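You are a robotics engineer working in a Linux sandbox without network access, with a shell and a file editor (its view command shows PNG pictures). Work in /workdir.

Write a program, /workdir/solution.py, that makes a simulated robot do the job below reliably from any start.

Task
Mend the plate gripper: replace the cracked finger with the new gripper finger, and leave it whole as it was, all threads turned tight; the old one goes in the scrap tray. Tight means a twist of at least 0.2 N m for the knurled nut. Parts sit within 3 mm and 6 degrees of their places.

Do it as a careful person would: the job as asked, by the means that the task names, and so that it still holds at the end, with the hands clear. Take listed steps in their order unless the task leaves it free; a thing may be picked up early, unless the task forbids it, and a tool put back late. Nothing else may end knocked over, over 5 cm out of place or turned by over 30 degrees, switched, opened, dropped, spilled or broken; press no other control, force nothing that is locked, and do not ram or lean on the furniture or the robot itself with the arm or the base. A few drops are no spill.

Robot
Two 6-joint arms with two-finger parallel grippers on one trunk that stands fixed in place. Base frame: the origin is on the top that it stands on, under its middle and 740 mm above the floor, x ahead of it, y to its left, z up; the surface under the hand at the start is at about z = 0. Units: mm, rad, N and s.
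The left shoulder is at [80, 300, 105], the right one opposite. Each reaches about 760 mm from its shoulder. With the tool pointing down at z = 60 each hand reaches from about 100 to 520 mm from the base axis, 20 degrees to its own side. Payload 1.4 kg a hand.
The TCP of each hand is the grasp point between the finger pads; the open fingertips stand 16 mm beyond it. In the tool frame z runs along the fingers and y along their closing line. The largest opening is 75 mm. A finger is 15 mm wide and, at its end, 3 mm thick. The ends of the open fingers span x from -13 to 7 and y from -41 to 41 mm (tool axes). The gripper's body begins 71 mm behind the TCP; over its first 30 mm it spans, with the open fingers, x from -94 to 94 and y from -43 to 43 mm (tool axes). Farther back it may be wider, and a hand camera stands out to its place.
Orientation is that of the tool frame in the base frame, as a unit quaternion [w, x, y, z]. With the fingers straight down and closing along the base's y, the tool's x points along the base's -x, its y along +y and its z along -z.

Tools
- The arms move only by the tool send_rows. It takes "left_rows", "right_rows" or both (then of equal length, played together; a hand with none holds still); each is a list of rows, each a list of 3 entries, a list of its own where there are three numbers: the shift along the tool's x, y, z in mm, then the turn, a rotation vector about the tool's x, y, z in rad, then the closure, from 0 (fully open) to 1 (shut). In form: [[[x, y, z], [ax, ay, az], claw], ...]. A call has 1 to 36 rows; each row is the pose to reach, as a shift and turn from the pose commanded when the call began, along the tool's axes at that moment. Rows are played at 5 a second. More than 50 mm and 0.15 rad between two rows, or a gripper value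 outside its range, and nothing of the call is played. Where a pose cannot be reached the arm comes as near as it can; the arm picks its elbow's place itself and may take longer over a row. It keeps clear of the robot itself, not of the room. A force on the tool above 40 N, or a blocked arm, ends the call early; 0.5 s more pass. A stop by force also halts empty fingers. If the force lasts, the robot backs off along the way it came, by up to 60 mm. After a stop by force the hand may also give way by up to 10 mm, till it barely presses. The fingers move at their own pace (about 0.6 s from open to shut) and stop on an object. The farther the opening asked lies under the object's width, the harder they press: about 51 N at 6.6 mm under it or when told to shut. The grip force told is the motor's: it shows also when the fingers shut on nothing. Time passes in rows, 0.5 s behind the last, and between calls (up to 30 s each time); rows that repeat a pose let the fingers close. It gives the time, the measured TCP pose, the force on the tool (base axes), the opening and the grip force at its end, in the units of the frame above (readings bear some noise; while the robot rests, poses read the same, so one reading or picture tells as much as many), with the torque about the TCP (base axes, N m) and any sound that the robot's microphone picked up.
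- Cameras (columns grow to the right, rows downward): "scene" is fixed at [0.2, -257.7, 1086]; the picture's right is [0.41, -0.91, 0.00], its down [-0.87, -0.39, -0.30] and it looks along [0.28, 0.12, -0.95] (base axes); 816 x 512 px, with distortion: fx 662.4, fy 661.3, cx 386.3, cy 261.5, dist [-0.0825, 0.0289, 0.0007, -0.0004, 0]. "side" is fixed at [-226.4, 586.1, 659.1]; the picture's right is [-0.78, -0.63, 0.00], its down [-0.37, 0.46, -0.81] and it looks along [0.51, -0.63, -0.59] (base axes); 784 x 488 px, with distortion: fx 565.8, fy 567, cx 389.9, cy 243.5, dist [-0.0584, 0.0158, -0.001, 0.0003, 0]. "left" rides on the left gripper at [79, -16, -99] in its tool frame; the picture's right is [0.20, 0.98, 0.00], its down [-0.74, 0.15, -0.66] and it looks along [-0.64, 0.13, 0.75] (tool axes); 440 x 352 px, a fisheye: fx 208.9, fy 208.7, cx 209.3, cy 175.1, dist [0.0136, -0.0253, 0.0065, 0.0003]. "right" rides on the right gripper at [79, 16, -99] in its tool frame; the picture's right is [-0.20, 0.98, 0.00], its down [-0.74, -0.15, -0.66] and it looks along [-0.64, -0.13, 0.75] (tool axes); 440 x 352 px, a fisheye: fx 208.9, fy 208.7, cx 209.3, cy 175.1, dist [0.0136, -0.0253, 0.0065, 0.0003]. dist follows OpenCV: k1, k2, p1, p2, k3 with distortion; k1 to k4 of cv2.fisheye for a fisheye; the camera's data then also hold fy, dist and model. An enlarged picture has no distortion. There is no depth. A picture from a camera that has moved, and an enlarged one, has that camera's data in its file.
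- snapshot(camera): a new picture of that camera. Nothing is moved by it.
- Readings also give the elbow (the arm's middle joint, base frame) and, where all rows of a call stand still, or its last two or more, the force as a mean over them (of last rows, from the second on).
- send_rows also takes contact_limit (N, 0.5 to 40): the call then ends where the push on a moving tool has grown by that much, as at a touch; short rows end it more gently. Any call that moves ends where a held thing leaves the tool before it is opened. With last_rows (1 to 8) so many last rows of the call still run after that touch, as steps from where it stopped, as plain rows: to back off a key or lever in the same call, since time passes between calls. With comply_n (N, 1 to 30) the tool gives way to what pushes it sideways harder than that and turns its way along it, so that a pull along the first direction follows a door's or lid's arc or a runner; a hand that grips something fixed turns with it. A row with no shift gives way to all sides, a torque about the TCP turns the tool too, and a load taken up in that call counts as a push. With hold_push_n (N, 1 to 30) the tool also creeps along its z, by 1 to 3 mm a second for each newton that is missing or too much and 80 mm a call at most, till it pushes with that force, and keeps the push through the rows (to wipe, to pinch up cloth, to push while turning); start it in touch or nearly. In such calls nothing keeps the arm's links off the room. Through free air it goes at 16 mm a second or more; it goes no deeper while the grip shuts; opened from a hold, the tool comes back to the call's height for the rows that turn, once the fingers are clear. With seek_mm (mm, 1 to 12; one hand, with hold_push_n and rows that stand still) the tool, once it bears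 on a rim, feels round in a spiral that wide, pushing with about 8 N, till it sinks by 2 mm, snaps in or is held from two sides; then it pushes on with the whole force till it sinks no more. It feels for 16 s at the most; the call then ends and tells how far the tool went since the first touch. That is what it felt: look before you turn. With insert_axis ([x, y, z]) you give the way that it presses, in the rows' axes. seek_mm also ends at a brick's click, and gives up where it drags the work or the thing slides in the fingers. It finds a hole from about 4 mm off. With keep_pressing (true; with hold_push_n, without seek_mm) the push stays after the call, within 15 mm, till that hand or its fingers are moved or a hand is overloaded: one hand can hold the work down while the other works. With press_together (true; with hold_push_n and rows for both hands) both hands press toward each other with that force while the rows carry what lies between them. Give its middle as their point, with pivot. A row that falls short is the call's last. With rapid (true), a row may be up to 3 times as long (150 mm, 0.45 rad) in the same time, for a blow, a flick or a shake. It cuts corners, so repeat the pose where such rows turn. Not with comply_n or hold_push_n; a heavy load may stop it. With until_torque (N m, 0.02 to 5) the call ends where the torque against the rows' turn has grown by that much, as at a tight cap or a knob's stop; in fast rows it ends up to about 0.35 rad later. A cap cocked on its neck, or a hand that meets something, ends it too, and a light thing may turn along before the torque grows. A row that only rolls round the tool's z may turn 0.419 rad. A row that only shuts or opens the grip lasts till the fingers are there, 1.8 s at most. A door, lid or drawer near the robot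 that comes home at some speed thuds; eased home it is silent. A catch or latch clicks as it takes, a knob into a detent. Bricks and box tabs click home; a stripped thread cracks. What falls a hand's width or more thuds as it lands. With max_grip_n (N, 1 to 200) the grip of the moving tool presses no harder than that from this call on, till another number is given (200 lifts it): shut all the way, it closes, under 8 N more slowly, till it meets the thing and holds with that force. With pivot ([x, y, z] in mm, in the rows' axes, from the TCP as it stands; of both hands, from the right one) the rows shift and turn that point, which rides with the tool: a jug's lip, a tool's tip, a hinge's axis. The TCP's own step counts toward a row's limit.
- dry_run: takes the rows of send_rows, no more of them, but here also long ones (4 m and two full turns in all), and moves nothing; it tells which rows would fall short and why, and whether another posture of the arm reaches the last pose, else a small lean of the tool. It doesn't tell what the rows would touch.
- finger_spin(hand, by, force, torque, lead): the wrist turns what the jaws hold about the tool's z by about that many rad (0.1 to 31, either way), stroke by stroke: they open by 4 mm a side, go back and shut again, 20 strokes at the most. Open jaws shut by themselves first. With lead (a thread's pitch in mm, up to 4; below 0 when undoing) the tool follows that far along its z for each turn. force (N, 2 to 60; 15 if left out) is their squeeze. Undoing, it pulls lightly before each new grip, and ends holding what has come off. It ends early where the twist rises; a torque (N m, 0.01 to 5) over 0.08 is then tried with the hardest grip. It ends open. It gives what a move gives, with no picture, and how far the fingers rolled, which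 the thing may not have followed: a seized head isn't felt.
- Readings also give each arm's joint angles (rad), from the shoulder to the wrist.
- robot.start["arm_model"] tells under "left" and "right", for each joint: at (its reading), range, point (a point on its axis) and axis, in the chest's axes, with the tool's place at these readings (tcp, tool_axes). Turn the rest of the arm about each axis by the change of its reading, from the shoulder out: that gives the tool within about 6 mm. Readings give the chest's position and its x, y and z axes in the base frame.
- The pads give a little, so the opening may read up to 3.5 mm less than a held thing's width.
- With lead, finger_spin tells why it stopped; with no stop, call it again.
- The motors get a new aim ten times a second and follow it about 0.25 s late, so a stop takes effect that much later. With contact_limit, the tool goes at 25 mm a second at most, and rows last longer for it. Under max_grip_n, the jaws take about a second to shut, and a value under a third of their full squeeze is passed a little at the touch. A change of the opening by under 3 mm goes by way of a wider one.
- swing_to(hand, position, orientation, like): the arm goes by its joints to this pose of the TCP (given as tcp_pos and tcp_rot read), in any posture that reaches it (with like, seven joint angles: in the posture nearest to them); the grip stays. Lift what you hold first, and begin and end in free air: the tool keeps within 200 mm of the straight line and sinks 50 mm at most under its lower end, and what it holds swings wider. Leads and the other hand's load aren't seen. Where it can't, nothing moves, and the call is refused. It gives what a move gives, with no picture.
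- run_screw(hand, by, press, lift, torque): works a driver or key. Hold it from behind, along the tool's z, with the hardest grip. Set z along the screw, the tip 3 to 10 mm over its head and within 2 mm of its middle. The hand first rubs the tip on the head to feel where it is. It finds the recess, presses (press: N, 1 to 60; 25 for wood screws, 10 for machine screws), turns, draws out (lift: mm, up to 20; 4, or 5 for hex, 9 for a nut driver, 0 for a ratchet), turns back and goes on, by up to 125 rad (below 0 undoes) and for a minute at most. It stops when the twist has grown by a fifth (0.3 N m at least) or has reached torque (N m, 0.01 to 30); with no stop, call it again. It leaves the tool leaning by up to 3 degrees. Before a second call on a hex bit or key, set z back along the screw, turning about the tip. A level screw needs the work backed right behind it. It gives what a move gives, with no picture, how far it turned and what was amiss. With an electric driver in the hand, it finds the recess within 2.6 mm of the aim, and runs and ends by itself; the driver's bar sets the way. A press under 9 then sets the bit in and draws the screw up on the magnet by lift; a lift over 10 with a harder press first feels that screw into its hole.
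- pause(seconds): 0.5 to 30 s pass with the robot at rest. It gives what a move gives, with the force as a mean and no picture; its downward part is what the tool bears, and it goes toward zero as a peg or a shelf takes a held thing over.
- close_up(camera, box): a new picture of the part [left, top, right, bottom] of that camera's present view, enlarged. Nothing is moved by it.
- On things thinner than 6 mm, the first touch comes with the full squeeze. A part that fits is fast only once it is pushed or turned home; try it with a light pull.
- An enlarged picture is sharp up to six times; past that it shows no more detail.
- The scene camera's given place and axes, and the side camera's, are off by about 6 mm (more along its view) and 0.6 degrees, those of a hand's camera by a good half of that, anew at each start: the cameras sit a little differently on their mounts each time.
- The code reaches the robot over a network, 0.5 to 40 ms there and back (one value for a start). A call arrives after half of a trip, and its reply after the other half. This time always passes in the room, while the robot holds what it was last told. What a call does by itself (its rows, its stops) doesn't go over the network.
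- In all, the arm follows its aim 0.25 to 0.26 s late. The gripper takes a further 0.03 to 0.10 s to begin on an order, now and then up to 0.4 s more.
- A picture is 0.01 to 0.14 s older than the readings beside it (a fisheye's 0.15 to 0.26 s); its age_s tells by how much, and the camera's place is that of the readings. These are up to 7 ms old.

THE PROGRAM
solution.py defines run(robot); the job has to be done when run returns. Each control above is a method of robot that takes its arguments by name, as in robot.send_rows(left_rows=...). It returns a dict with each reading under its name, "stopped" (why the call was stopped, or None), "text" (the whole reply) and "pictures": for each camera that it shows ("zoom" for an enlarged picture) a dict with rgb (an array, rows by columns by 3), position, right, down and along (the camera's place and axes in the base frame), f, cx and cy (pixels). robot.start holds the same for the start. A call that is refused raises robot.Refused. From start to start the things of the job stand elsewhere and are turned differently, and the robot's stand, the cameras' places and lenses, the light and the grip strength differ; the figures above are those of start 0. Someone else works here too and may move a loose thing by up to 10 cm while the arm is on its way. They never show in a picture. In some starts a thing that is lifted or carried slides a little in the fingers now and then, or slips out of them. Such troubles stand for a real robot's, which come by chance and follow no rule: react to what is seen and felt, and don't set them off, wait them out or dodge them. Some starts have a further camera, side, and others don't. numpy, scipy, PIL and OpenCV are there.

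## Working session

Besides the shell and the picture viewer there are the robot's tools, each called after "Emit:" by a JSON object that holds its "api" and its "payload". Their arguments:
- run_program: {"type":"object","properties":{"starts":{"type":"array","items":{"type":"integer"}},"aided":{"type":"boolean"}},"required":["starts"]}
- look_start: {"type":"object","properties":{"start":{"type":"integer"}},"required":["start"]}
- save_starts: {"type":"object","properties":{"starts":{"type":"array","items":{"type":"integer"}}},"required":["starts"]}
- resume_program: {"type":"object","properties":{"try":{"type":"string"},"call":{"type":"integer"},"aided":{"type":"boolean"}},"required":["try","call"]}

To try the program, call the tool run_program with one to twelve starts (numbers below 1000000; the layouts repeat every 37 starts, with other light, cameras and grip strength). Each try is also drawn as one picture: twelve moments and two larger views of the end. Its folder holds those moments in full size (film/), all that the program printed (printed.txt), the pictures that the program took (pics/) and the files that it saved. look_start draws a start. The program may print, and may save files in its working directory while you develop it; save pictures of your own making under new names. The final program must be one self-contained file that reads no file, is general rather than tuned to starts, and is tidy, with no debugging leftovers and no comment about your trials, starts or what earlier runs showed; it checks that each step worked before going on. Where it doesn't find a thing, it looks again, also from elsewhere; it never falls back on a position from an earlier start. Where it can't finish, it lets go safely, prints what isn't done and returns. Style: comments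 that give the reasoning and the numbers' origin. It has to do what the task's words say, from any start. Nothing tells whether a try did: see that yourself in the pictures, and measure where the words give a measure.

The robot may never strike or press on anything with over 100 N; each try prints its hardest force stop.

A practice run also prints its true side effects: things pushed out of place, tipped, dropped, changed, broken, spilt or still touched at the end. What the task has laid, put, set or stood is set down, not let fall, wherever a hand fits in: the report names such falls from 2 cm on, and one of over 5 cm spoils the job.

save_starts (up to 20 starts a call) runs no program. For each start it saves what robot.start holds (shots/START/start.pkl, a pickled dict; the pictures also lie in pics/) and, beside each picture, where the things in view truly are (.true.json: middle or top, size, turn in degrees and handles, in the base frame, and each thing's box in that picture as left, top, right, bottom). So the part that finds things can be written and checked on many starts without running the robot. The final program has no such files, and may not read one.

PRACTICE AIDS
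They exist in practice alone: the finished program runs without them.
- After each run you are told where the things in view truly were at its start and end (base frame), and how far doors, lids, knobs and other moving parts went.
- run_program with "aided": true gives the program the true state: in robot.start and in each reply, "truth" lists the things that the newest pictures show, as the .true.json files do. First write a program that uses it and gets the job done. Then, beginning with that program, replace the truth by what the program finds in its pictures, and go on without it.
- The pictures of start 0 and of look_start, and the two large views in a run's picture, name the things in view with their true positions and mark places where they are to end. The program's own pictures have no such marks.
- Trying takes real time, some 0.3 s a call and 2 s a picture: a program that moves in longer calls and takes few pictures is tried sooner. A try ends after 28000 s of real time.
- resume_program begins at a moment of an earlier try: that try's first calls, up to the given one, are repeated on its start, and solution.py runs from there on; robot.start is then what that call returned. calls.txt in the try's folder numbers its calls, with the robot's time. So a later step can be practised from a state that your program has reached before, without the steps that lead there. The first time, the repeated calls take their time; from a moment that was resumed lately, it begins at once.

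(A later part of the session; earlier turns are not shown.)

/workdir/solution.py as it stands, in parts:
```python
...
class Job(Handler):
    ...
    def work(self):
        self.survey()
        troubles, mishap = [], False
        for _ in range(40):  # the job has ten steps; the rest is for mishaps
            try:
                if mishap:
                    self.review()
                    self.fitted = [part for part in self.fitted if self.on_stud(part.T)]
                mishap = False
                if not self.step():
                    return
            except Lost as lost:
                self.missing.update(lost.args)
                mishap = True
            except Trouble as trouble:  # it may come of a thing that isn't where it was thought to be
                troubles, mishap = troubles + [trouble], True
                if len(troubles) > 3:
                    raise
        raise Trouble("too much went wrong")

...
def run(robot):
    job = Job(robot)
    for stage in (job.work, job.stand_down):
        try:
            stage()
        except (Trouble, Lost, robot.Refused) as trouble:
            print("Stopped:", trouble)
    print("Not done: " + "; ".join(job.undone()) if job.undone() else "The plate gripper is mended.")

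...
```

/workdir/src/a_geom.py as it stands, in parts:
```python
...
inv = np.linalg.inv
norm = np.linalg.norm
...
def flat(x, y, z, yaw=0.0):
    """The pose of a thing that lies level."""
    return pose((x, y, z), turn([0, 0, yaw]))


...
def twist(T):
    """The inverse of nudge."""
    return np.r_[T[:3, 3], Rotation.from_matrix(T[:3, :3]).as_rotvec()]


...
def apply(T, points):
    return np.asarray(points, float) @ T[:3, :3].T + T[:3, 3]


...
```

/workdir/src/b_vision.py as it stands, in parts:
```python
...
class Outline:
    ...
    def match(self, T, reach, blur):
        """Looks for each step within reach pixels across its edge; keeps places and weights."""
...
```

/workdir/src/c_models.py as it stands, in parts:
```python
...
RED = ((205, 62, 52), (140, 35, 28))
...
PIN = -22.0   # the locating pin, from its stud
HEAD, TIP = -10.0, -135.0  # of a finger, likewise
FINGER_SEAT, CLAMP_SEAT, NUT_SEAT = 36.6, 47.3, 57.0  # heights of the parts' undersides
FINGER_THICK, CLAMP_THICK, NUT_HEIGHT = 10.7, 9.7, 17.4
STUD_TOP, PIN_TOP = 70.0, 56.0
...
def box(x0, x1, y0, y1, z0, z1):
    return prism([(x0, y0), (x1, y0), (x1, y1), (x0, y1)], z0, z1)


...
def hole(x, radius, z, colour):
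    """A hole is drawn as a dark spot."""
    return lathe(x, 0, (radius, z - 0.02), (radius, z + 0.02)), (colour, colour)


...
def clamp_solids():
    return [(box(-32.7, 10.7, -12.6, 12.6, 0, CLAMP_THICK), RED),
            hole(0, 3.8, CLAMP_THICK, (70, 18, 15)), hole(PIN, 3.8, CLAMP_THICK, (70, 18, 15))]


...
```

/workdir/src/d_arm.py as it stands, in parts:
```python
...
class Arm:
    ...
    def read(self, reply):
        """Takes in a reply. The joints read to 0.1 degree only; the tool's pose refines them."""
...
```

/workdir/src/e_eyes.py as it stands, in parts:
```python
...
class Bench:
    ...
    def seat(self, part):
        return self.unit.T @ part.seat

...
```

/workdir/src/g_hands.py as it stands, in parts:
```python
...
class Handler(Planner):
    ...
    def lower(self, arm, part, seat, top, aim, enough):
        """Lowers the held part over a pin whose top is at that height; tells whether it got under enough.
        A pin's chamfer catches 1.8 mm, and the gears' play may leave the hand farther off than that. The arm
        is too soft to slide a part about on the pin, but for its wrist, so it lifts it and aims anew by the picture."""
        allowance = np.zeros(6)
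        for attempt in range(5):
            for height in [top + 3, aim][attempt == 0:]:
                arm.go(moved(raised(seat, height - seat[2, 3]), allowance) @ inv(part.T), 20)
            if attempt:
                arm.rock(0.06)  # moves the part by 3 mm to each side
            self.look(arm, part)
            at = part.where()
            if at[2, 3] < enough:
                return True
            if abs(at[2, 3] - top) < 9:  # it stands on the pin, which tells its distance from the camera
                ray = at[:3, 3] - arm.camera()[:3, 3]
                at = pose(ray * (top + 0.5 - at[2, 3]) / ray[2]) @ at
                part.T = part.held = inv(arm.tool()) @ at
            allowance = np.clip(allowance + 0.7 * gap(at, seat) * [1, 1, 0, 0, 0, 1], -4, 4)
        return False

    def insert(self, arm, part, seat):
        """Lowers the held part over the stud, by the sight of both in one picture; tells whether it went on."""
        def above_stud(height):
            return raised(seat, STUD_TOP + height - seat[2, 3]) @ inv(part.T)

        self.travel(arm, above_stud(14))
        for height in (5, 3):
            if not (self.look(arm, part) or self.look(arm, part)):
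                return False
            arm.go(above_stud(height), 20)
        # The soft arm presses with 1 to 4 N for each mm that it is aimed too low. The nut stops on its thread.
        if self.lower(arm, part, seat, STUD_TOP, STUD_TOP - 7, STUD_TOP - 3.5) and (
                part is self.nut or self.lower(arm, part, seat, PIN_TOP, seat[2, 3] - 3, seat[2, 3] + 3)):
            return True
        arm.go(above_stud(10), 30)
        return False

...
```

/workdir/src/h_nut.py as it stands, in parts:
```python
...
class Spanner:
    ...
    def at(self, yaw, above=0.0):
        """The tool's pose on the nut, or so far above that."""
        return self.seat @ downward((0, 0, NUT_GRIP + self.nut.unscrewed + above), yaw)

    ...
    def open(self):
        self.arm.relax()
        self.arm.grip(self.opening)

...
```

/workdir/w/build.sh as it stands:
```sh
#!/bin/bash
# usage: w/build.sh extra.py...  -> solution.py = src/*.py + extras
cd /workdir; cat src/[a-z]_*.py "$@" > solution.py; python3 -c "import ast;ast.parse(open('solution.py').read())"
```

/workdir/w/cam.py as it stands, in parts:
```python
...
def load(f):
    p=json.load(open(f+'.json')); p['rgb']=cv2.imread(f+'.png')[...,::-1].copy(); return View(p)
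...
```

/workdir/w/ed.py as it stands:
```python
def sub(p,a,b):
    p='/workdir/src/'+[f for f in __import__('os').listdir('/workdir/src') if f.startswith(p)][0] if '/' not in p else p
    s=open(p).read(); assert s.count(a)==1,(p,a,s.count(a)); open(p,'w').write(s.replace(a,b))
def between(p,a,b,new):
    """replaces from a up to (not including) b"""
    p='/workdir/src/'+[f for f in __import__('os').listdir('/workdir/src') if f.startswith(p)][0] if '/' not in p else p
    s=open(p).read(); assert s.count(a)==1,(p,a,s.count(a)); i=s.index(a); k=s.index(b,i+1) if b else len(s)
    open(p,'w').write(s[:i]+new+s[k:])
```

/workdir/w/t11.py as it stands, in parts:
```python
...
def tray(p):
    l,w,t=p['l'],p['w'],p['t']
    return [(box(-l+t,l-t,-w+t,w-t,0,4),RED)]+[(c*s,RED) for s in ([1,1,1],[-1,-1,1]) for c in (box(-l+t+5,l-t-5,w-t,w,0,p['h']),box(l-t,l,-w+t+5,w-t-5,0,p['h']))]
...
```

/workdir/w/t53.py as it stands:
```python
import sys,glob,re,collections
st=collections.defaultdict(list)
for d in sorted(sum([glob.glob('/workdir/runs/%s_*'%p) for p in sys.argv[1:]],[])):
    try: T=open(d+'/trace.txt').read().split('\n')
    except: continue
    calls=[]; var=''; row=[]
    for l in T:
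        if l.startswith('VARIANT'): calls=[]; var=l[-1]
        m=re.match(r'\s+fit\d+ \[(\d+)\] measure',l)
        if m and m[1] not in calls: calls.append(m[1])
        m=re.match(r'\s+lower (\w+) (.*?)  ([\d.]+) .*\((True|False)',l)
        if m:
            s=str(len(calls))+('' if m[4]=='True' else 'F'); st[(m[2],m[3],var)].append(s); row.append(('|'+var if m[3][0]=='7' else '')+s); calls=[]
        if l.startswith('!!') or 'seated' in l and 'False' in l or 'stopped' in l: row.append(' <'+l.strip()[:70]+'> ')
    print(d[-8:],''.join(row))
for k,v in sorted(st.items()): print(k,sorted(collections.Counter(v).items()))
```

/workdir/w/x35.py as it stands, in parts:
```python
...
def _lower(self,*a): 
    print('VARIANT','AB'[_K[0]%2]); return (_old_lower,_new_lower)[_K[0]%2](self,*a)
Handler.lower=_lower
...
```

```bash
cd /workdir; python3 - <<'E'
exec(open('/workdir/w/ed.py').read())
sub('c_','FINGER_SEAT, CLAMP_SEAT, NUT_SEAT = 36.6, 47.3, 57.0','FINGER_SEAT, CLAMP_SEAT, NUT_SEAT = 36.6, 47.2, 57.0')
sub('c_','FINGER_THICK, CLAMP_THICK, NUT_HEIGHT = 10.7, 9.7, 17.4','FINGER_THICK, CLAMP_THICK, NUT_HEIGHT = 10.7, 9.8, 17.4')
sub('c_','''    return [(box(-32.7, 10.7, -12.6, 12.6, 0, CLAMP_THICK), RED),
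            hole(0, 3.8, CLAMP_THICK, (70, 18, 15)), hole(PIN, 3.8, CLAMP_THICK, (70, 18, 15))]
''','''    return [(box(-32.9, 10.9, -12.9, 12.9, 0, CLAMP_THICK), RED)] + [hole(x, 3.5, CLAMP_THICK, (70, 18, 15)) for x in (0, PIN)]
''')
E
cat > w/t58.py <<'E'
import sys,glob,pickle,numpy as np
np.set_printoptions(precision=0,suppress=True,linewidth=200)
for d in sorted(sum([glob.glob('/workdir/runs/%s_*'%p) for p in sys.argv[1:]],[])):
    C=[c for c in pickle.load(open(d+'/cal.pkl','rb')) if c[0]=='go']
    side=max(('left','right'),key=lambda s:sum(c[1]==s for c in C)); C=[c for c in C if c[1]==side]
    lag={s:[[] for _ in range(6)] for s in (1,-1)}; lead={s:[[] for _ in range(6)] for s in (1,-1)}
    for prev,c in zip(C,C[1:]):
        _,_,path,q,aim=c; full=np.vstack([prev[3],path])
        if len(path)>12: continue
        for j in range(6):
            s=np.sign(aim[j]-path[-1][j])
            if abs(aim[j]-path[-1][j])>0.002 and (q[j]-prev[3][j])*s>0.004: lag[s][j].append(1e3*(aim[j]-q[j])*s); lead[s][j].append(1e3*(aim[j]-path[-1][j])*s)
    m=lambda L:np.array([np.median(x) for x in L]); iq=lambda L:np.array([np.subtract(*np.percentile(x,[75,25])) for x in L])
    print(d[-12:],side[0],'lag+',m(lag[1]),'lead+',m(lead[1]),'| lag-',m(lag[-1]),'lead-',m(lead[-1]),'iqr',iq(lag[1]),iq(lag[-1]))
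E
python3 w/t58.py 046 045 2>/dev/null | sed 's/\.//g' | tr -s ' '
```

```text
045_start145 r lag+ [ 7 18 16 13 10 12] lead+ [ 7 20 14 11 10 10] | lag- [ 4 22 18 18 11 12] lead- [ 6 20 20 14 12 12] iqr [4 5 7 4 2 4] [ 5 5 5 14 4 6]
045_start146 l lag+ [ 2 18 15 11 12 9] lead+ [ 5 19 13 11 13 10] | lag- [ 6 22 20 12 14 11] lead- [ 8 20 17 9 14 12] iqr [3 6 6 5 3 4] [3 7 7 8 4 3]
045_start147 r lag+ [ 6 12 15 16 13 11] lead+ [ 7 12 13 12 13 11] | lag- [ 4 20 20 14 11 10] lead- [ 6 20 22 13 13 11] iqr [5 7 8 5 4 5] [6 5 6 9 3 5]
045_start148 r lag+ [ 5 18 20 13 13 12] lead+ [ 6 20 17 10 14 13] | lag- [ 4 25 18 19 14 13] lead- [ 7 21 17 15 14 12] iqr [3 5 9 5 2 4] [5 6 7 8 5 5]
045_start149 r lag+ [ 5 18 16 16 11 14] lead+ [ 5 19 13 10 14 12] | lag- [ 4 26 21 15 11 15] lead- [ 6 25 20 13 12 13] iqr [4 5 8 4 3 4] [4 4 5 7 3 4]
045_start150 r lag+ [ 3 24 9 16 13 12] lead+ [ 5 23 8 12 15 11] | lag- [ 4 26 23 13 13 14] lead- [ 6 23 19 13 14 10] iqr [2 6 9 5 2 5] [3 6 8 8 3 4]
045_start151 l lag+ [ 5 22 18 12 11 14] lead+ [ 6 25 14 13 14 14] | lag- [ 3 30 18 18 12 16] lead- [ 3 28 19 14 13 13] iqr [ 3 6 14 5 3 3] [ 5 8 7 15 4 6]
045_start152 r lag+ [ 6 19 13 15 11 13] lead+ [ 6 19 13 12 13 13] | lag- [ 4 23 23 13 12 10] lead- [ 6 22 21 12 15 13] iqr [5 4 6 4 3 4] [3 4 5 7 2 1]
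045_start153 r lag+ [ 4 18 14 16 10 12] lead+ [ 4 19 13 13 12 14] | lag- [ 2 24 21 12 14 12] lead- [ 4 25 19 12 16 13] iqr [3 5 9 5 3 5] [ 4 7 5 11 4 4]
045_start154 r lag+ [ 7 20 12 15 11 14] lead+ [ 9 20 11 12 9 13] | lag- [ 3 23 21 14 12 13] lead- [ 6 22 23 12 12 12] iqr [3 7 8 3 4 4] [5 5 5 6 5 4]
045_start188 l lag+ [ 5 23 19 9 10 14] lead+ [ 6 25 14 8 10 12] | lag- [ 3 30 14 19 11 15] lead- [ 2 31 14 14 12 13] iqr [ 2 7 11 8 3 3] [ 3 6 7 14 4 9]
045_start225 l lag+ [ 5 22 16 12 12 13] lead+ [ 6 22 13 8 14 11] | lag- [ 2 31 21 14 10 14] lead- [ 5 32 14 8 12 13] iqr [ 3 4 10 8 5 2] [ 3 7 11 11 4 6]
046_start139 l lag+ [ 4 18 17 13 11 14] lead+ [ 6 22 14 9 12 14] | lag- [ 3 23 19 19 10 11] lead- [ 5 25 18 16 9 12] iqr [5 7 6 5 3 4] [5 6 6 7 5 3]
046_start151 l lag+ [ 5 24 15 13 10 13] lead+ [ 7 27 13 13 16 13] | lag- [ 3 28 23 17 14 14] lead- [ 2 25 20 12 14 13] iqr [3 6 9 5 3 3] [ 4 6 7 11 5 6]
046_start156 r lag+ [ 4 18 14 13 14 14] lead+ [ 5 20 13 11 14 14] | lag- [ 8 23 19 14 13 13] lead- [ 6 22 19 13 14 13] iqr [5 5 7 4 4 4] [4 5 5 9 3 3]
046_start157 r lag+ [ 5 20 19 11 13 13] lead+ [ 5 20 15 6 12 12] | lag- [ 5 25 19 18 13 13] lead- [ 6 23 15 15 11 14] iqr [4 7 8 5 4 4] [ 8 5 5 12 4 5]
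046_start158 r lag+ [ 5 18 13 14 11 12] lead+ [ 6 19 13 13 14 14] | lag- [ 3 21 21 15 13 11] lead- [ 5 21 21 14 14 12] iqr [3 4 6 4 3 3] [3 4 5 7 3 3]
046_start159 r lag+ [ 5 19 18 14 11 12] lead+ [ 6 20 15 11 13 11] | lag- [ 4 27 20 19 13 10] lead- [ 3 22 14 16 13 11] iqr [4 4 9 5 4 3] [5 5 7 9 5 3]
046_start188 l lag+ [ 5 24 18 10 10 13] lead+ [ 6 26 15 7 11 12] | lag- [ 6 26 18 19 11 15] lead- [ 6 24 18 15 15 13] iqr [ 3 7 11 8 4 4] [ 5 8 9 14 4 5]
046_start225 l lag+ [ 6 20 19 11 11 13] lead+ [ 6 23 15 7 11 13] | lag- [ 1 33 16 16 10 14] lead- [ 2 32 11 12 14 13] iqr [ 3 4 12 8 6 3] [ 1 7 10 11 5 16]
046_start262 l lag+ [ 6 25 15 16 11 13] lead+ [ 6 26 12 14 10 13] | lag- [ 3 30 21 15 12 14] lead- [ 2 26 21 13 13 13] iqr [ 3 6 12 7 4 5] [ 5 9 10 14 6 5]
046_start299 l lag+ [ 5 24 15 14 11 12] lead+ [ 6 26 13 11 13 13] | lag- [ 4 29 21 16 12 14] lead- [ 2 26 20 13 15 13] iqr [ 2 5 11 4 4 3] [ 5 6 6 11 5 5]
```

```bash
cd /workdir; python3 - <<'E'
exec(open('/workdir/w/ed.py').read())
sub('g_','''            if abs(at[2, 3] - top) < 9:  # it stands on the pin, which tells its distance from the camera
''','''            if -3.5 < at[2, 3] - top < 9:  # it stands on the pin, which tells its distance from the camera
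''')
sub('g_','''(top + 0.5 - at[2, 3]) / ray[2])''','''(np.clip(at[2, 3], top, top + 1) - at[2, 3]) / ray[2])''')
sub('g_','''seat[2, 3] - 3, seat[2, 3] + 3)''','''seat[2, 3] - 3, seat[2, 3] + 4.5)''')
E
sed -i 's/(_old_lower,_new_lower)\[_K\[0\]%2\]/_new_lower/; s/.AB.\[_K\[0\]%2\]/"C"/' w/x35.py; grep -n VARIANT w/x35.py; sed -n 98,140p src/g_hands.py; w/build.sh w/x35.py w/devhook.py w/trace.py
```

```text
23:    print('VARIANT',"C"); return _new_lower(self,*a)
        self.expect(arm, part)

    def lower(self, arm, part, seat, top, aim, enough):
        """Lowers the held part over a pin whose top is at that height; tells whether it got under enough.
        A pin's chamfer catches 1.8 mm, and the gears' play may leave the hand farther off than that. The arm
        is too soft to slide a part about on the pin, but for its wrist, so it lifts it and aims anew by the picture."""
        allowance = np.zeros(6)
        for attempt in range(5):
            for height in [top + 3, aim][attempt == 0:]:
                arm.go(moved(raised(seat, height - seat[2, 3]), allowance) @ inv(part.T), 20)
            if attempt:
                arm.rock(0.06)  # moves the part by 3 mm to each side
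            self.look(arm, part)
            at = part.where()
            if at[2, 3] < enough:
                return True
            if -3.5 < at[2, 3] - top < 9:  # it stands on the pin, which tells its distance from the camera
                ray = at[:3, 3] - arm.camera()[:3, 3]
                at = pose(ray * (np.clip(at[2, 3], top, top + 1) - at[2, 3]) / ray[2]) @ at
                part.T = part.held = inv(arm.tool()) @ at
            allowance = np.clip(allowance + 0.7 * gap(at, seat) * [1, 1, 0, 0, 0, 1], -4, 4)
        return False

    def insert(self, arm, part, seat):
        """Lowers the held part over the stud, by the sight of both in one picture; tells whether it went on."""
        def above_stud(height):
            return raised(seat, STUD_TOP + height - seat[2, 3]) @ inv(part.T)

        self.travel(arm, above_stud(14))
        for height in (5, 3):
            if not (self.look(arm, part) or self.look(arm, part)):
                return False
            arm.go(above_stud(height), 20)
        # The soft arm presses with 1 to 4 N for each mm that it is aimed too low. The nut stops on its thread.
        if self.lower(arm, part, seat, STUD_TOP, STUD_TOP - 7, STUD_TOP - 3.5) and (
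                part is self.nut or self.lower(arm, part, seat, PIN_TOP, seat[2, 3] - 3, seat[2, 3] + 4.5)):
            return True
        arm.go(above_stud(10), 30)
        return False

    def bring(self, part, goals, float_by):
        """Gets a part into a hand that can take it to one of the goals; gives the arm and that goal."""
        for _ in range(5):
```

Emit:
{"api": "run_program", "payload": {"starts": [151,188,262,299,139,157,159,160], "aided": true}}

```text
start 151: the program ran to its end; ended at 1050 s after 817 calls; force stops 0; side effects: none; picture: runs/047_start151/film.png
truly, at the start (base frame, mm): gripper finger middle [379.0, 34.0, 42.0], turned -135.0 degrees; finger clamp middle [343.0, 70.0, 52.0], turned 45.0 degrees; gripper finger middle [576.0, 91.0, 23.0], turned 43.0 degrees; finger clamp middle [425.0, 152.0, 52.0], turned 45.0 degrees; knurled nut middle [335.0, 78.0, 65.0], turned 45.0 degrees; knurled nut middle [417.0, 160.0, 65.0], turned 45.0 degrees; cracked finger middle [461.0, 116.0, 42.0], turned 45.0 degrees; scrap top [218.0, 27.0, 4.0], turned 62.0 degrees; leaflet middle [453.0, 511.0, 133.0], turned 32.0 degrees; spares rest middle [575.0, 92.0, 9.0], turned 43.0 degrees; scrap tray middle [218.0, 27.0, 15.0], turned 62.0 degrees
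truly, at the end (base frame, mm): gripper finger middle [379.0, 34.0, 42.0], turned -135.0 degrees; finger clamp middle [343.0, 70.0, 52.0], turned 45.0 degrees; gripper finger middle [576.0, 91.0, 23.0], turned 43.0 degrees; finger clamp middle [425.0, 152.0, 52.0], turned 43.0 degrees; knurled nut middle [335.0, 78.0, 65.0], turned 45.0 degrees; knurled nut middle [433.0, 279.0, 9.0], turned 101.0 degrees; cracked finger middle [460.0, 115.0, 42.0], turned 43.0 degrees; scrap top [218.0, 27.0, 4.0], turned 62.0 degrees; leaflet middle [453.0, 511.0, 133.0], turned 32.0 degrees; scrap tray middle [218.0, 27.0, 15.0], turned 62.0 degrees; spares rest middle [575.0, 92.0, 9.0], turned 43.0 degrees
Not done: the cracked finger is not in the tray; the new finger is not fitted; the knurled

start 188: the program ran to its end; ended at 1064 s after 850 calls; force stops 0; side effects: none; picture: runs/047_start188/film.png
truly, at the start (base frame, mm): gripper finger middle [379.0, 34.0, 42.0], turned -135.0 degrees; finger clamp middle [343.0, 70.0, 52.0], turned 45.0 degrees; gripper finger middle [576.0, 91.0, 23.0], turned 43.0 degrees; finger clamp middle [425.0, 152.0, 52.0], turned 45.0 degrees; knurled nut middle [335.0, 78.0, 65.0], turned 45.0 degrees; knurled nut middle [417.0, 160.0, 65.0], turned 45.0 degrees; cracked finger middle [461.0, 116.0, 42.0], turned 45.0 degrees; scrap top [218.0, 27.0, 4.0], turned 62.0 degrees; leaflet middle [453.0, 511.0, 133.0], turned 32.0 degrees; spares rest middle [575.0, 92.0, 9.0], turned 43.0 degrees; scrap tray middle [218.0, 27.0, 15.0], turned 62.0 degrees
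truly, at the end (base frame, mm): gripper finger middle [379.0, 34.0, 42.0], turned -135.0 degrees; finger clamp middle [343.0, 70.0, 52.0], turned 45.0 degrees; gripper finger middle [576.0, 91.0, 23.0], turned 43.0 degrees; finger clamp middle [425.0, 152.0, 52.0], turned 43.0 degrees; knurled nut middle [335.0, 78.0, 65.0], turned 45.0 degrees; knurled nut middle [420.0, 270.0, 9.0], turned -92.0 degrees; cracked finger middle [462.0, 117.0, 42.0], turned 46.0 degrees; scrap top [218.0, 27.0, 4.0], turned 62.0 degrees; scrap tray middle [218.0, 27.0, 15.0], turned 62.0 degrees; leaflet middle [453.0, 511.0, 133.0], turned 32.0 degrees; spares rest middle [575.0, 92.0, 9.0], turned 43.0 degrees
Not done: the cracked finger is not in the tray; the new finger is not fitted; the knurled

start 262: the program ran to its end; ended at 1060 s after 842 calls; force stops 0; side effects: none; picture: runs/047_start262/film.png
truly, at the start (base frame, mm): gripper finger middle [379.0, 34.0, 42.0], turned -135.0 degrees; finger clamp middle [343.0, 70.0, 52.0], turned 45.0 degrees; gripper finger middle [576.0, 91.0, 23.0], turned 43.0 degrees; finger clamp middle [425.0, 152.0, 52.0], turned 45.0 degrees; knurled nut middle [335.0, 78.0, 65.0], turned 45.0 degrees; knurled nut middle [417.0, 160.0, 65.0], turned 45.0 degrees; cracked finger middle [461.0, 116.0, 42.0], turned 45.0 degrees; scrap top [218.0, 27.0, 4.0], turned 62.0 degrees; leaflet middle [453.0, 511.0, 133.0], turned 32.0 degrees; spares rest middle [575.0, 92.0, 9.0], turned 43.0 degrees; scrap tray middle [218.0, 27.0, 15.0], turned 62.0 degrees
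truly, at the end (base frame, mm): gripper finger middle [379.0, 34.0, 42.0], turned -135.0 degrees; finger clamp middle [343.0, 70.0, 52.0], turned 45.0 degrees; gripper finger middle [576.0, 91.0, 23.0], turned 43.0 degrees; finger clamp middle [425.0, 152.0, 52.0], turned 44.0 degrees; knurled nut middle [335.0, 78.0, 65.0], turned 45.0 degrees; knurled nut middle [439.0, 265.0, 9.0], turned 97.0 degrees; cracked finger middle [461.0, 116.0, 42.0], turned 45.0 degrees; scrap top [218.0, 27.0, 4.0], turned 62.0 degrees; leaflet middle [453.0, 511.0, 133.0], turned 32.0 degrees; scrap tray middle [218.0, 27.0, 15.0], turned 62.0 degrees; spares rest middle [575.0, 92.0, 9.0], turned 43.0 degrees
Not done: the cracked finger is not in the tray; the new finger is not fitted; the knurled

start 299: the program ran to its end; ended at 1037 s after 793 calls; force stops 0; side effects: none; picture: runs/047_start299/film.png
truly, at the start (base frame, mm): gripper finger middle [379.0, 34.0, 42.0], turned -135.0 degrees; finger clamp middle [343.0, 70.0, 52.0], turned 45.0 degrees; gripper finger middle [576.0, 91.0, 23.0], turned 43.0 degrees; finger clamp middle [425.0, 152.0, 52.0], turned 45.0 degrees; knurled nut middle [335.0, 78.0, 65.0], turned 45.0 degrees; knurled nut middle [417.0, 160.0, 65.0], turned 45.0 degrees; cracked finger middle [461.0, 116.0, 42.0], turned 45.0 degrees; scrap top [218.0, 27.0, 4.0], turned 62.0 degrees; leaflet middle [453.0, 511.0, 133.0], turned 32.0 degrees; spares rest middle [575.0, 92.0, 9.0], turned 43.0 degrees; scrap tray middle [218.0, 27.0, 15.0], turned 62.0 degrees
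truly, at the end (base frame, mm): gripper finger middle [379.0, 34.0, 42.0], turned -135.0 degrees; finger clamp middle [343.0, 70.0, 52.0], turned 45.0 degrees; gripper finger middle [576.0, 91.0, 23.0], turned 43.0 degrees; finger clamp middle [351.0, -73.0, 5.0], turned 15.0 degrees; knurled nut middle [335.0, 78.0, 65.0], turned 45.0 degrees; knurled nut middle [428.0, 268.0, 9.0], turned 159.0 degrees; cracked finger middle [461.0, 116.0, 42.0], turned 46.0 degrees; scrap top [218.0, 27.0, 4.0], turned 62.0 degrees; scrap tray middle [218.0, 27.0, 15.0], turned 62.0 degrees; leaflet middle [453.0, 511.0, 133.0], turned 32.0 degrees; spares rest middle [575.0, 92.0, 9.0], turned 43.0 degrees
Not done: the cracked finger is not in the tray; the new finger is not fitted; the knurled

start 139: the program ran to its end; ended at 1053 s after 758 calls; force stops 0; side effects: none; picture: runs/047_start139/film.png
truly, at the start (base frame, mm): gripper finger middle [157.0, 158.0, 42.0], turned 90.0 degrees; finger clamp middle [207.0, 158.0, 52.0], turned -90.0 degrees; gripper finger middle [167.0, -82.0, 23.0], turned -120.0 degrees; finger clamp middle [207.0, 42.0, 52.0], turned -90.0 degrees; knurled nut middle [218.0, 158.0, 65.0], turned -90.0 degrees; knurled nut middle [218.0, 42.0, 65.0], turned -90.0 degrees; cracked finger middle [157.0, 42.0, 42.0], turned -90.0 degrees; scrap top [262.0, 303.0, 4.0], turned -94.0 degrees; scrap tray middle [262.0, 303.0, 15.0], turned -94.0 degrees; leaflet middle [453.0, -179.0, 133.0], turned -100.0 degrees; spares rest middle [169.0, -83.0, 9.0], turned -120.0 degrees
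truly, at the end (base frame, mm): gripper finger middle [157.0, 158.0, 42.0], turned 90.0 degrees; finger clamp middle [207.0, 158.0, 52.0], turned -90.0 degrees; gripper finger middle [167.0, -82.0, 23.0], turned -120.0 degrees; finger clamp middle [207.0, 42.0, 52.0], turned -92.0 degrees; knurled nut middle [218.0, 158.0, 65.0], turned -90.0 degrees; knurled nut middle [288.0, -49.0, 9.0], turned 179.0 degrees; cracked finger middle [157.0, 42.0, 42.0], turned -90.0 degrees; scrap top [262.0, 303.0, 4.0], turned -94.0 degrees; scrap tray middle [262.0, 303.0, 15.0], turned -94.0 degrees
Not done: the cracked finger is not in the tray; the new finger is not fitted; the knurled

start 157: the program ran to its end; ended at 1033 s after 806 calls; force stops 0; side effects: none; picture: runs/047_start157/film.png
truly, at the start (base frame, mm): gripper finger middle [257.0, 8.0, 42.0], turned 90.0 degrees; finger clamp middle [307.0, 8.0, 52.0], turned -90.0 degrees; gripper finger middle [192.0, -204.0, 23.0], turned -110.0 degrees; finger clamp middle [307.0, -108.0, 52.0], turned -90.0 degrees; knurled nut middle [318.0, 8.0, 65.0], turned -90.0 degrees; knurled nut middle [318.0, -108.0, 65.0], turned -90.0 degrees; cracked finger middle [257.0, -108.0, 42.0], turned -90.0 degrees; scrap top [237.0, 150.0, 4.0], turned -83.0 degrees; leaflet middle [575.0, -224.0, 133.0], turned -95.0 degrees; scrap tray middle [237.0, 150.0, 15.0], turned -83.0 degrees; spares rest middle [194.0, -205.0, 9.0], turned -110.0 degrees
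truly, at the end (base frame, mm): gripper finger middle [257.0, 8.0, 42.0], turned 90.0 degrees; finger clamp middle [307.0, 8.0, 52.0], turned -90.0 degrees; gripper finger middle [192.0, -204.0, 23.0], turned -110.0 degrees; finger clamp middle [307.0, -108.0, 52.0], turned -91.0 degrees; knurled nut middle [318.0, 8.0, 65.0], turned -90.0 degrees; knurled nut middle [337.0, -200.0, 9.0], turned -40.0 degrees; cracked finger middle [256.0, -110.0, 42.0], turned -88.0 degrees; scrap top [237.0, 150.0, 4.0], turned -83.0 degrees; spares rest middle [194.0, -205.0, 9.0], turned -110.0 degrees; scrap tray middle [237.0, 150.0, 15.0], turned -83.0 degrees
Not done: the cracked finger is not in the tray; the new finger is not fitted; the knurled

start 159: the program ran to its end; ended at 1025 s after 839 calls; force stops 0; side effects: none; picture: runs/047_start159/film.png
truly, at the start (base frame, mm): gripper finger middle [207.0, 108.0, 42.0], turned 90.0 degrees; finger clamp middle [257.0, 108.0, 52.0], turned -90.0 degrees; gripper finger middle [114.0, -94.0, 23.0], turned -94.0 degrees; finger clamp middle [257.0, -8.0, 52.0], turned -90.0 degrees; knurled nut middle [268.0, 108.0, 65.0], turned -90.0 degrees; knurled nut middle [268.0, -8.0, 65.0], turned -90.0 degrees; cracked finger middle [207.0, -8.0, 42.0], turned -90.0 degrees; scrap top [265.0, 225.0, 4.0], turned -92.0 degrees; leaflet middle [530.0, -111.0, 133.0], turned -103.0 degrees; scrap tray middle [265.0, 225.0, 15.0], turned -92.0 degrees; spares rest middle [116.0, -95.0, 9.0], turned -94.0 degrees
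truly, at the end (base frame, mm): gripper finger middle [207.0, 108.0, 42.0], turned 90.0 degrees; finger clamp middle [257.0, 108.0, 52.0], turned -90.0 degrees; gripper finger middle [114.0, -94.0, 23.0], turned -94.0 degrees; finger clamp middle [347.0, -90.0, 5.0], turned -91.0 degrees; knurled nut middle [268.0, 108.0, 65.0], turned -90.0 degrees; knurled nut middle [266.0, -88.0, 9.0], turned 92.0 degrees; cracked finger middle [207.0, -10.0, 42.0], turned -88.0 degrees; scrap top [265.0, 225.0, 4.0], turned -92.0 degrees; scrap tray middle [265.0, 225.0, 15.0], turned -92.0 degrees; spares rest middle [116.0, -95.0, 9.0], turned -94.0 degrees
Not done: the cracked finger is not in the tray; the new finger is not fitted; the knurled

start 160: the simulator could not run this start; take another
```

```bash
cd /workdir; python3 w/t53.py 047; grep -h "seated" runs/047_*/trace.txt | sed 's/.*array(\[//; s/\]).*//' | awk -F, '{printf "%s ",$3} END{print ""}' | tr -s ' '
```

```text
start139  <[101] ('send_rows', 223.6, ['stopped in row 22 (right hand): the held >  <!! Lost [] in undo_nut check_grip t 228.2> |C41|C31|C31|C31|C41|C22|C31|C32
start151 |C51|C21|C22|C52|C21|C21|C22|C32|C21
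start157 |C12|C12|C22|C22|C21|C11|C11|C12|C12|C21
start159 |C22|C21|C21|C22|C22|C11|C12|C12|C12|C12
start188  <[115] ('send_rows', 215.7, ['stopped in row 1 (left hand): the held th>  <!! Lost [] in undo_nut check_grip t 219.7>  <[140] ('send_rows', 261.8, ['stopped in row 1 (left hand): the held th> |C22|C31|C12|C5F|C33|C21|C21|C22|C32
start262 |C22|C21|C22|C21|C11|C11|C12|C32|C41|C31
start299 |C31|C22|C21|C21|C21|C41|C11|C21|C21
('clamp', '56.00', 'C') [('1', 35), ('2', 28), ('3', 1)]
('clamp', '70.00', 'C') [('1', 16), ('2', 30), ('3', 12), ('4', 4), ('5', 2), ('5F', 1)]
 0.72 0.62 0.75 0.63 0.84 1.07 0.51 0.62 -0.36 0.04 0.58 0.15 -0.3 -0.2 0.01 0.33 -0.28 0.39 0.63 0.47 0.59 0.22 0.5 0.41 0.47 0.24 0.64 0.18 0.24 0.34 0.16 0.04 0.18 0.67 0.49 0.13 0.63 -0.4 -0.16 -0.24 -0.05 0.18 0.2 -0.08 0.07 0.41 0.05 0.54 -0.27 -0.49 -0.34 0.45 0.42 0.4 -0.14 -0.31 0.41 0.28 0.22 0.16 -0.04 0.28 0.12 0.2 
```

```bash
cd /workdir; cat > w/t59.py <<'E'
import sys,glob,pickle,re,collections,numpy as np
src=''.join(open(f).read() for f in sorted(glob.glob('/workdir/src/[a-z]_*.py'))); exec(src)
np.set_printoptions(precision=1,suppress=True,linewidth=200)
for d in sorted(sum([glob.glob('/workdir/runs/%s*'%p) for p in sys.argv[1:]],[])):
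    L=pickle.load(open(d+'/log.pkl','rb')); inside=False; rows=[]
    seats=[np.array(t['centre']) for t in L[0][2]['truth'] if t['name']=='finger clamp']
    for l in open(d+'/trace.txt'):
        if l.startswith('VARIANT'): inside=l[-2]; idx=[]
        m=re.match(r'\s+fit\d+ \[(\d+)\] measure clamp',l)
        if m and inside and int(m[1]) not in idx: idx.append(int(m[1]))
        m=re.match(r'\s+lower (\w+) (.*?)  ([\d.]+) .*\((True|False)',l)
        if m:
            if m[3]=='70.00':
                for k,i in enumerate(idx):
                    r=L[i][2]; th=dict(r['_things']); U=th['plate gripper']
                    est=twist(inv(U@flat(0,0,CLAMP_SEAT))@th['clamp'])
                    c=apply(th['clamp'],[-11,0,5]); ts=[t for t in r.get('truth',[]) if t['name']=='finger clamp']
                    t=min(ts,key=lambda t:norm(np.array(t['centre'])-c)); s=min(seats,key=lambda s:norm((s-t['centre'])[:2]))
                    off=(np.array(t['centre'])-s)@U[:3,:3]
                    rows.append((k,t['centre'][2]>72,*off[:2],*est[:3]))
            inside=False
    R=np.array(rows,float)
    for nm,sel in (('first',R[:,0]==0),('later',R[:,0]>0)):
        a=R[sel&(R[:,1]>0)]
        print(d[-12:],nm,'missed %d/%d'%(len(a),sel.sum()),'true',a[:,2:4].mean(0),'sd',a[:,2:4].std(0),'est by readings',a[:,4:7].mean(0),'sd',a[:,4:6].std(0)) if len(a) else 0
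E
python3 w/t59.py 047 046_start151 046_start262 046_start159 046_start139 2>&1 | tr -s ' '
```

```text
046_start139 first missed 5/10 true [ 1.4 -0.4] sd [1.7 1.4] est by readings [ 0.2 0.2 23.6] sd [1.6 1.3]
046_start139 later missed 4/9 true [ 0.7 -2. ] sd [0.8 0. ] est by readings [-0.1 -1.3 24.3] sd [0.3 0.3]
046_start151 first missed 2/9 true [-4.6 0.4] sd [1.8 0.4] est by readings [-3. -0.4 24.5] sd [2. 0.2]
046_start151 later missed 3/5 true [ 2.3 -1. ] sd [0.9 2. ] est by readings [ 1.3 -0.2 22.8] sd [0.4 2.5]
046_start159 first missed 5/10 true [-1.2 0.6] sd [1.7 1. ] est by readings [-0.7 0.7 22.7] sd [1.6 1. ]
046_start159 later missed 6/12 true [-2. 1.] sd [0.6 0.8] est by readings [-0.9 0.9 23. ] sd [0.5 0.8]
046_start262 first missed 7/9 true [-3.1 1.1] sd [1.4 1. ] est by readings [-1.9 0.9 24.1] sd [1.2 0.9]
046_start262 later missed 10/17 true [-0.7 -0.7] sd [3. 0.9] est by readings [-0.4 -0.7 23.9] sd [2.4 1. ]
047_start139 first missed 8/8 true [-0. -4.] sd [1.2 1.2] est by readings [-0.3 -3. 23.6] sd [1.1 1.2]
047_start139 later missed 9/17 true [-0.2 -2. ] sd [1. 0.8] est by readings [-0.1 -1.3 23.4] sd [0.9 0.8]
047_start151 first missed 9/9 true [-2.1 0.7] sd [2.3 1.1] est by readings [-1.7 0.5 23.4] sd [1.8 0.8]
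047_start151 later missed 7/16 true [0.6 0.2] sd [2.4 1.4] est by readings [ 0.3 0.3 23.1] sd [2.2 0.9]
047_start157 first missed 4/10 true [ 2.5 -0.2] sd [0.5 0.8] est by readings [ 2.9 -0.1 22.9] sd [0.4 0.2]
047_start159 first missed 5/10 true [-2. 1.] sd [0.6 1.1] est by readings [-1.2 1.5 22.9] sd [0.6 1.1]
047_start188 first missed 8/9 true [0.9 1.2] sd [2.4 1.3] est by readings [ 0. 0.5 22.1] sd [2.1 1.4]
047_start188 later missed 6/14 true [1.2 0.9] sd [1.4 1.1] est by readings [ 0.7 -0. 22.2] sd [1.6 1.2]
047_start262 first missed 7/10 true [-2.1 0.9] sd [1.9 1.2] est by readings [-1.1 1.2 23.9] sd [1.5 1.1]
047_start262 later missed 4/11 true [ 0.7 -0.4] sd [1.7 1.8] est by readings [-0.1 0.5 22.8] sd [1.4 1. ]
047_start299 first missed 8/9 true [-0.8 2. ] sd [1. 0.7] est by readings [-0.2 2. 23.2] sd [0.8 0.4]
047_start299 later missed 3/11 true [ 0. -0.9] sd [1.7 0.9] est by readings [-0.3 -0.8 23.1] sd [1. 1.8]
```

```bash
cd /workdir; python3 - <<'E'
exec(open('/workdir/w/ed.py').read())
sub('g_','for attempt in range(5):','for attempt in range(7):')
sub('i_','''            except Trouble as trouble:  # it may come of a thing that isn't where it was thought to be
''','''            except (Trouble, self.robot.Refused) as trouble:  # a thing may not be where it was thought to be
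''')
sub('i_','''        except (Trouble, Lost, robot.Refused) as trouble:
''','''        except Exception as trouble:  # whatever it is, the hands still have to let go safely
''')
s=open('/workdir/src/a_geom.py').read()
if not s.startswith('"""'):
    open('/workdir/src/a_geom.py','w').write('''"""Mends the plate gripper.

The knurled nut is turned off its stud, and nut and clamp are set on the table. The cracked finger goes in
the scrap tray. The new finger and the clamp go on over stud and pin, and the nut is turned on till its
twist is measured to be tight. Last, the other nut's twist is checked and the bench is looked over.

Every thing is a few convex solids whose edges are fitted to the pictures. The scene camera finds the
things. The arms are soft and their readings are degrees off, so each hand's camera keeps correcting its
arm by the plate gripper, and checks each part before and after it is handled. When something is not as
expected, the bench is searched again and the next step is worked out from where the parts are.
"""
'''+s)
E
w/build.sh; awk 'length>120{print FILENAME":"FNR": "length}' src/*.py; python3 -m pyflakes solution.py 2>&1 | head; grep -n -i -E "start [0-9]|trial|run [0-9]|debug|earlier|layout|print\(" solution.py
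```

```text
src/c_models.py:69: 127
src/c_models.py:110: 122
src/d_arm.py:81: 121
src/e_eyes.py:241: 124
src/e_eyes.py:371: 121
src/f_plan.py:65: 121
src/g_hands.py:79: 121
src/h_nut.py:24: 121
src/i_job.py:30: 126
src/i_job.py:127: 123
python3.13: No module named pyflakes
341:            trial = pose(centre * scale, turn(unit(centre) * roll)) @ pose(-centre) @ T
342:            score = outline.score(view.pixels(apply(trial, outline.points[which]))[:, None] + shifts, blur, which)
344:                best, chosen, shift = score.max(), trial, shifts[score.argmax()]
399:    trials = [sweep(outline, T, frame[:3, :2].T, reach) for outline, T in outlines if len(outline.points) > 15]
400:    starts = [T for _, T in sorted(trials, key=lambda trial: -trial[0])[:most]] + [prior] * (prior is not None)
1864:            print("Stopped:", trouble)
1865:    print("Not done: " + "; ".join(job.undone()) if job.undone() else "The plate gripper is mended.")
```

```bash
cd /workdir; for x in c_models.py:69 c_models.py:110 d_arm.py:81 e_eyes.py:241 e_eyes.py:371 f_plan.py:65 g_hands.py:79 h_nut.py:24 i_job.py:30 i_job.py:127; do sed -n "${x#*:}p" src/${x%:*}; done
```

```text
    return [(box(-32.9, 10.9, -12.9, 12.9, 0, CLAMP_THICK), RED)] + [hole(x, 3.5, CLAMP_THICK, (70, 18, 15)) for x in (0, PIN)]
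    return [(prism(rings[3, :, :2], 0, TRAY_FLOOR), RED)] + [(rings[:, [k - 1, k]].reshape(-1, 3), RED) for k in range(8)]
            (apply(T, corners), colours) for corners, colours in body_solids(self.eye[:3, 3]) + jaw_solids(self.opening)]
        rise, along, across = linprog([1, 0, 0], -np.c_[np.ones(len(points)), aside @ level[:2, :2]], points[:, 2] - ground,
        # Half of a finger fits its own mirror image. The nut's knurls and the tray's rim spoil a part of their outlines.
            return (option for option in options if self.serves(option[0], part, option[1], raised(T, height), jaw_room))
        way = max(lathe(0, 0, (25, 0), sides=12), key=lambda way: sum(self.room(points + k * way, part) for k in (1, 2)))
        self.strokes = int(2 * np.pi * (THREAD + 3) / PITCH / (self.high - self.low - 0.15))  # with three turns to spare
        places = [flat(0, 0, TRAY_FLOOR, yaw + aside) @ self.old.stance() for aside in (0, 0.25, -0.25) for yaw in (0, np.pi)]
        checks += [(nut in self.tight, "the %s is not known to be tight" % nut.name) for nut in (self.nut, self.other_nut)]
```

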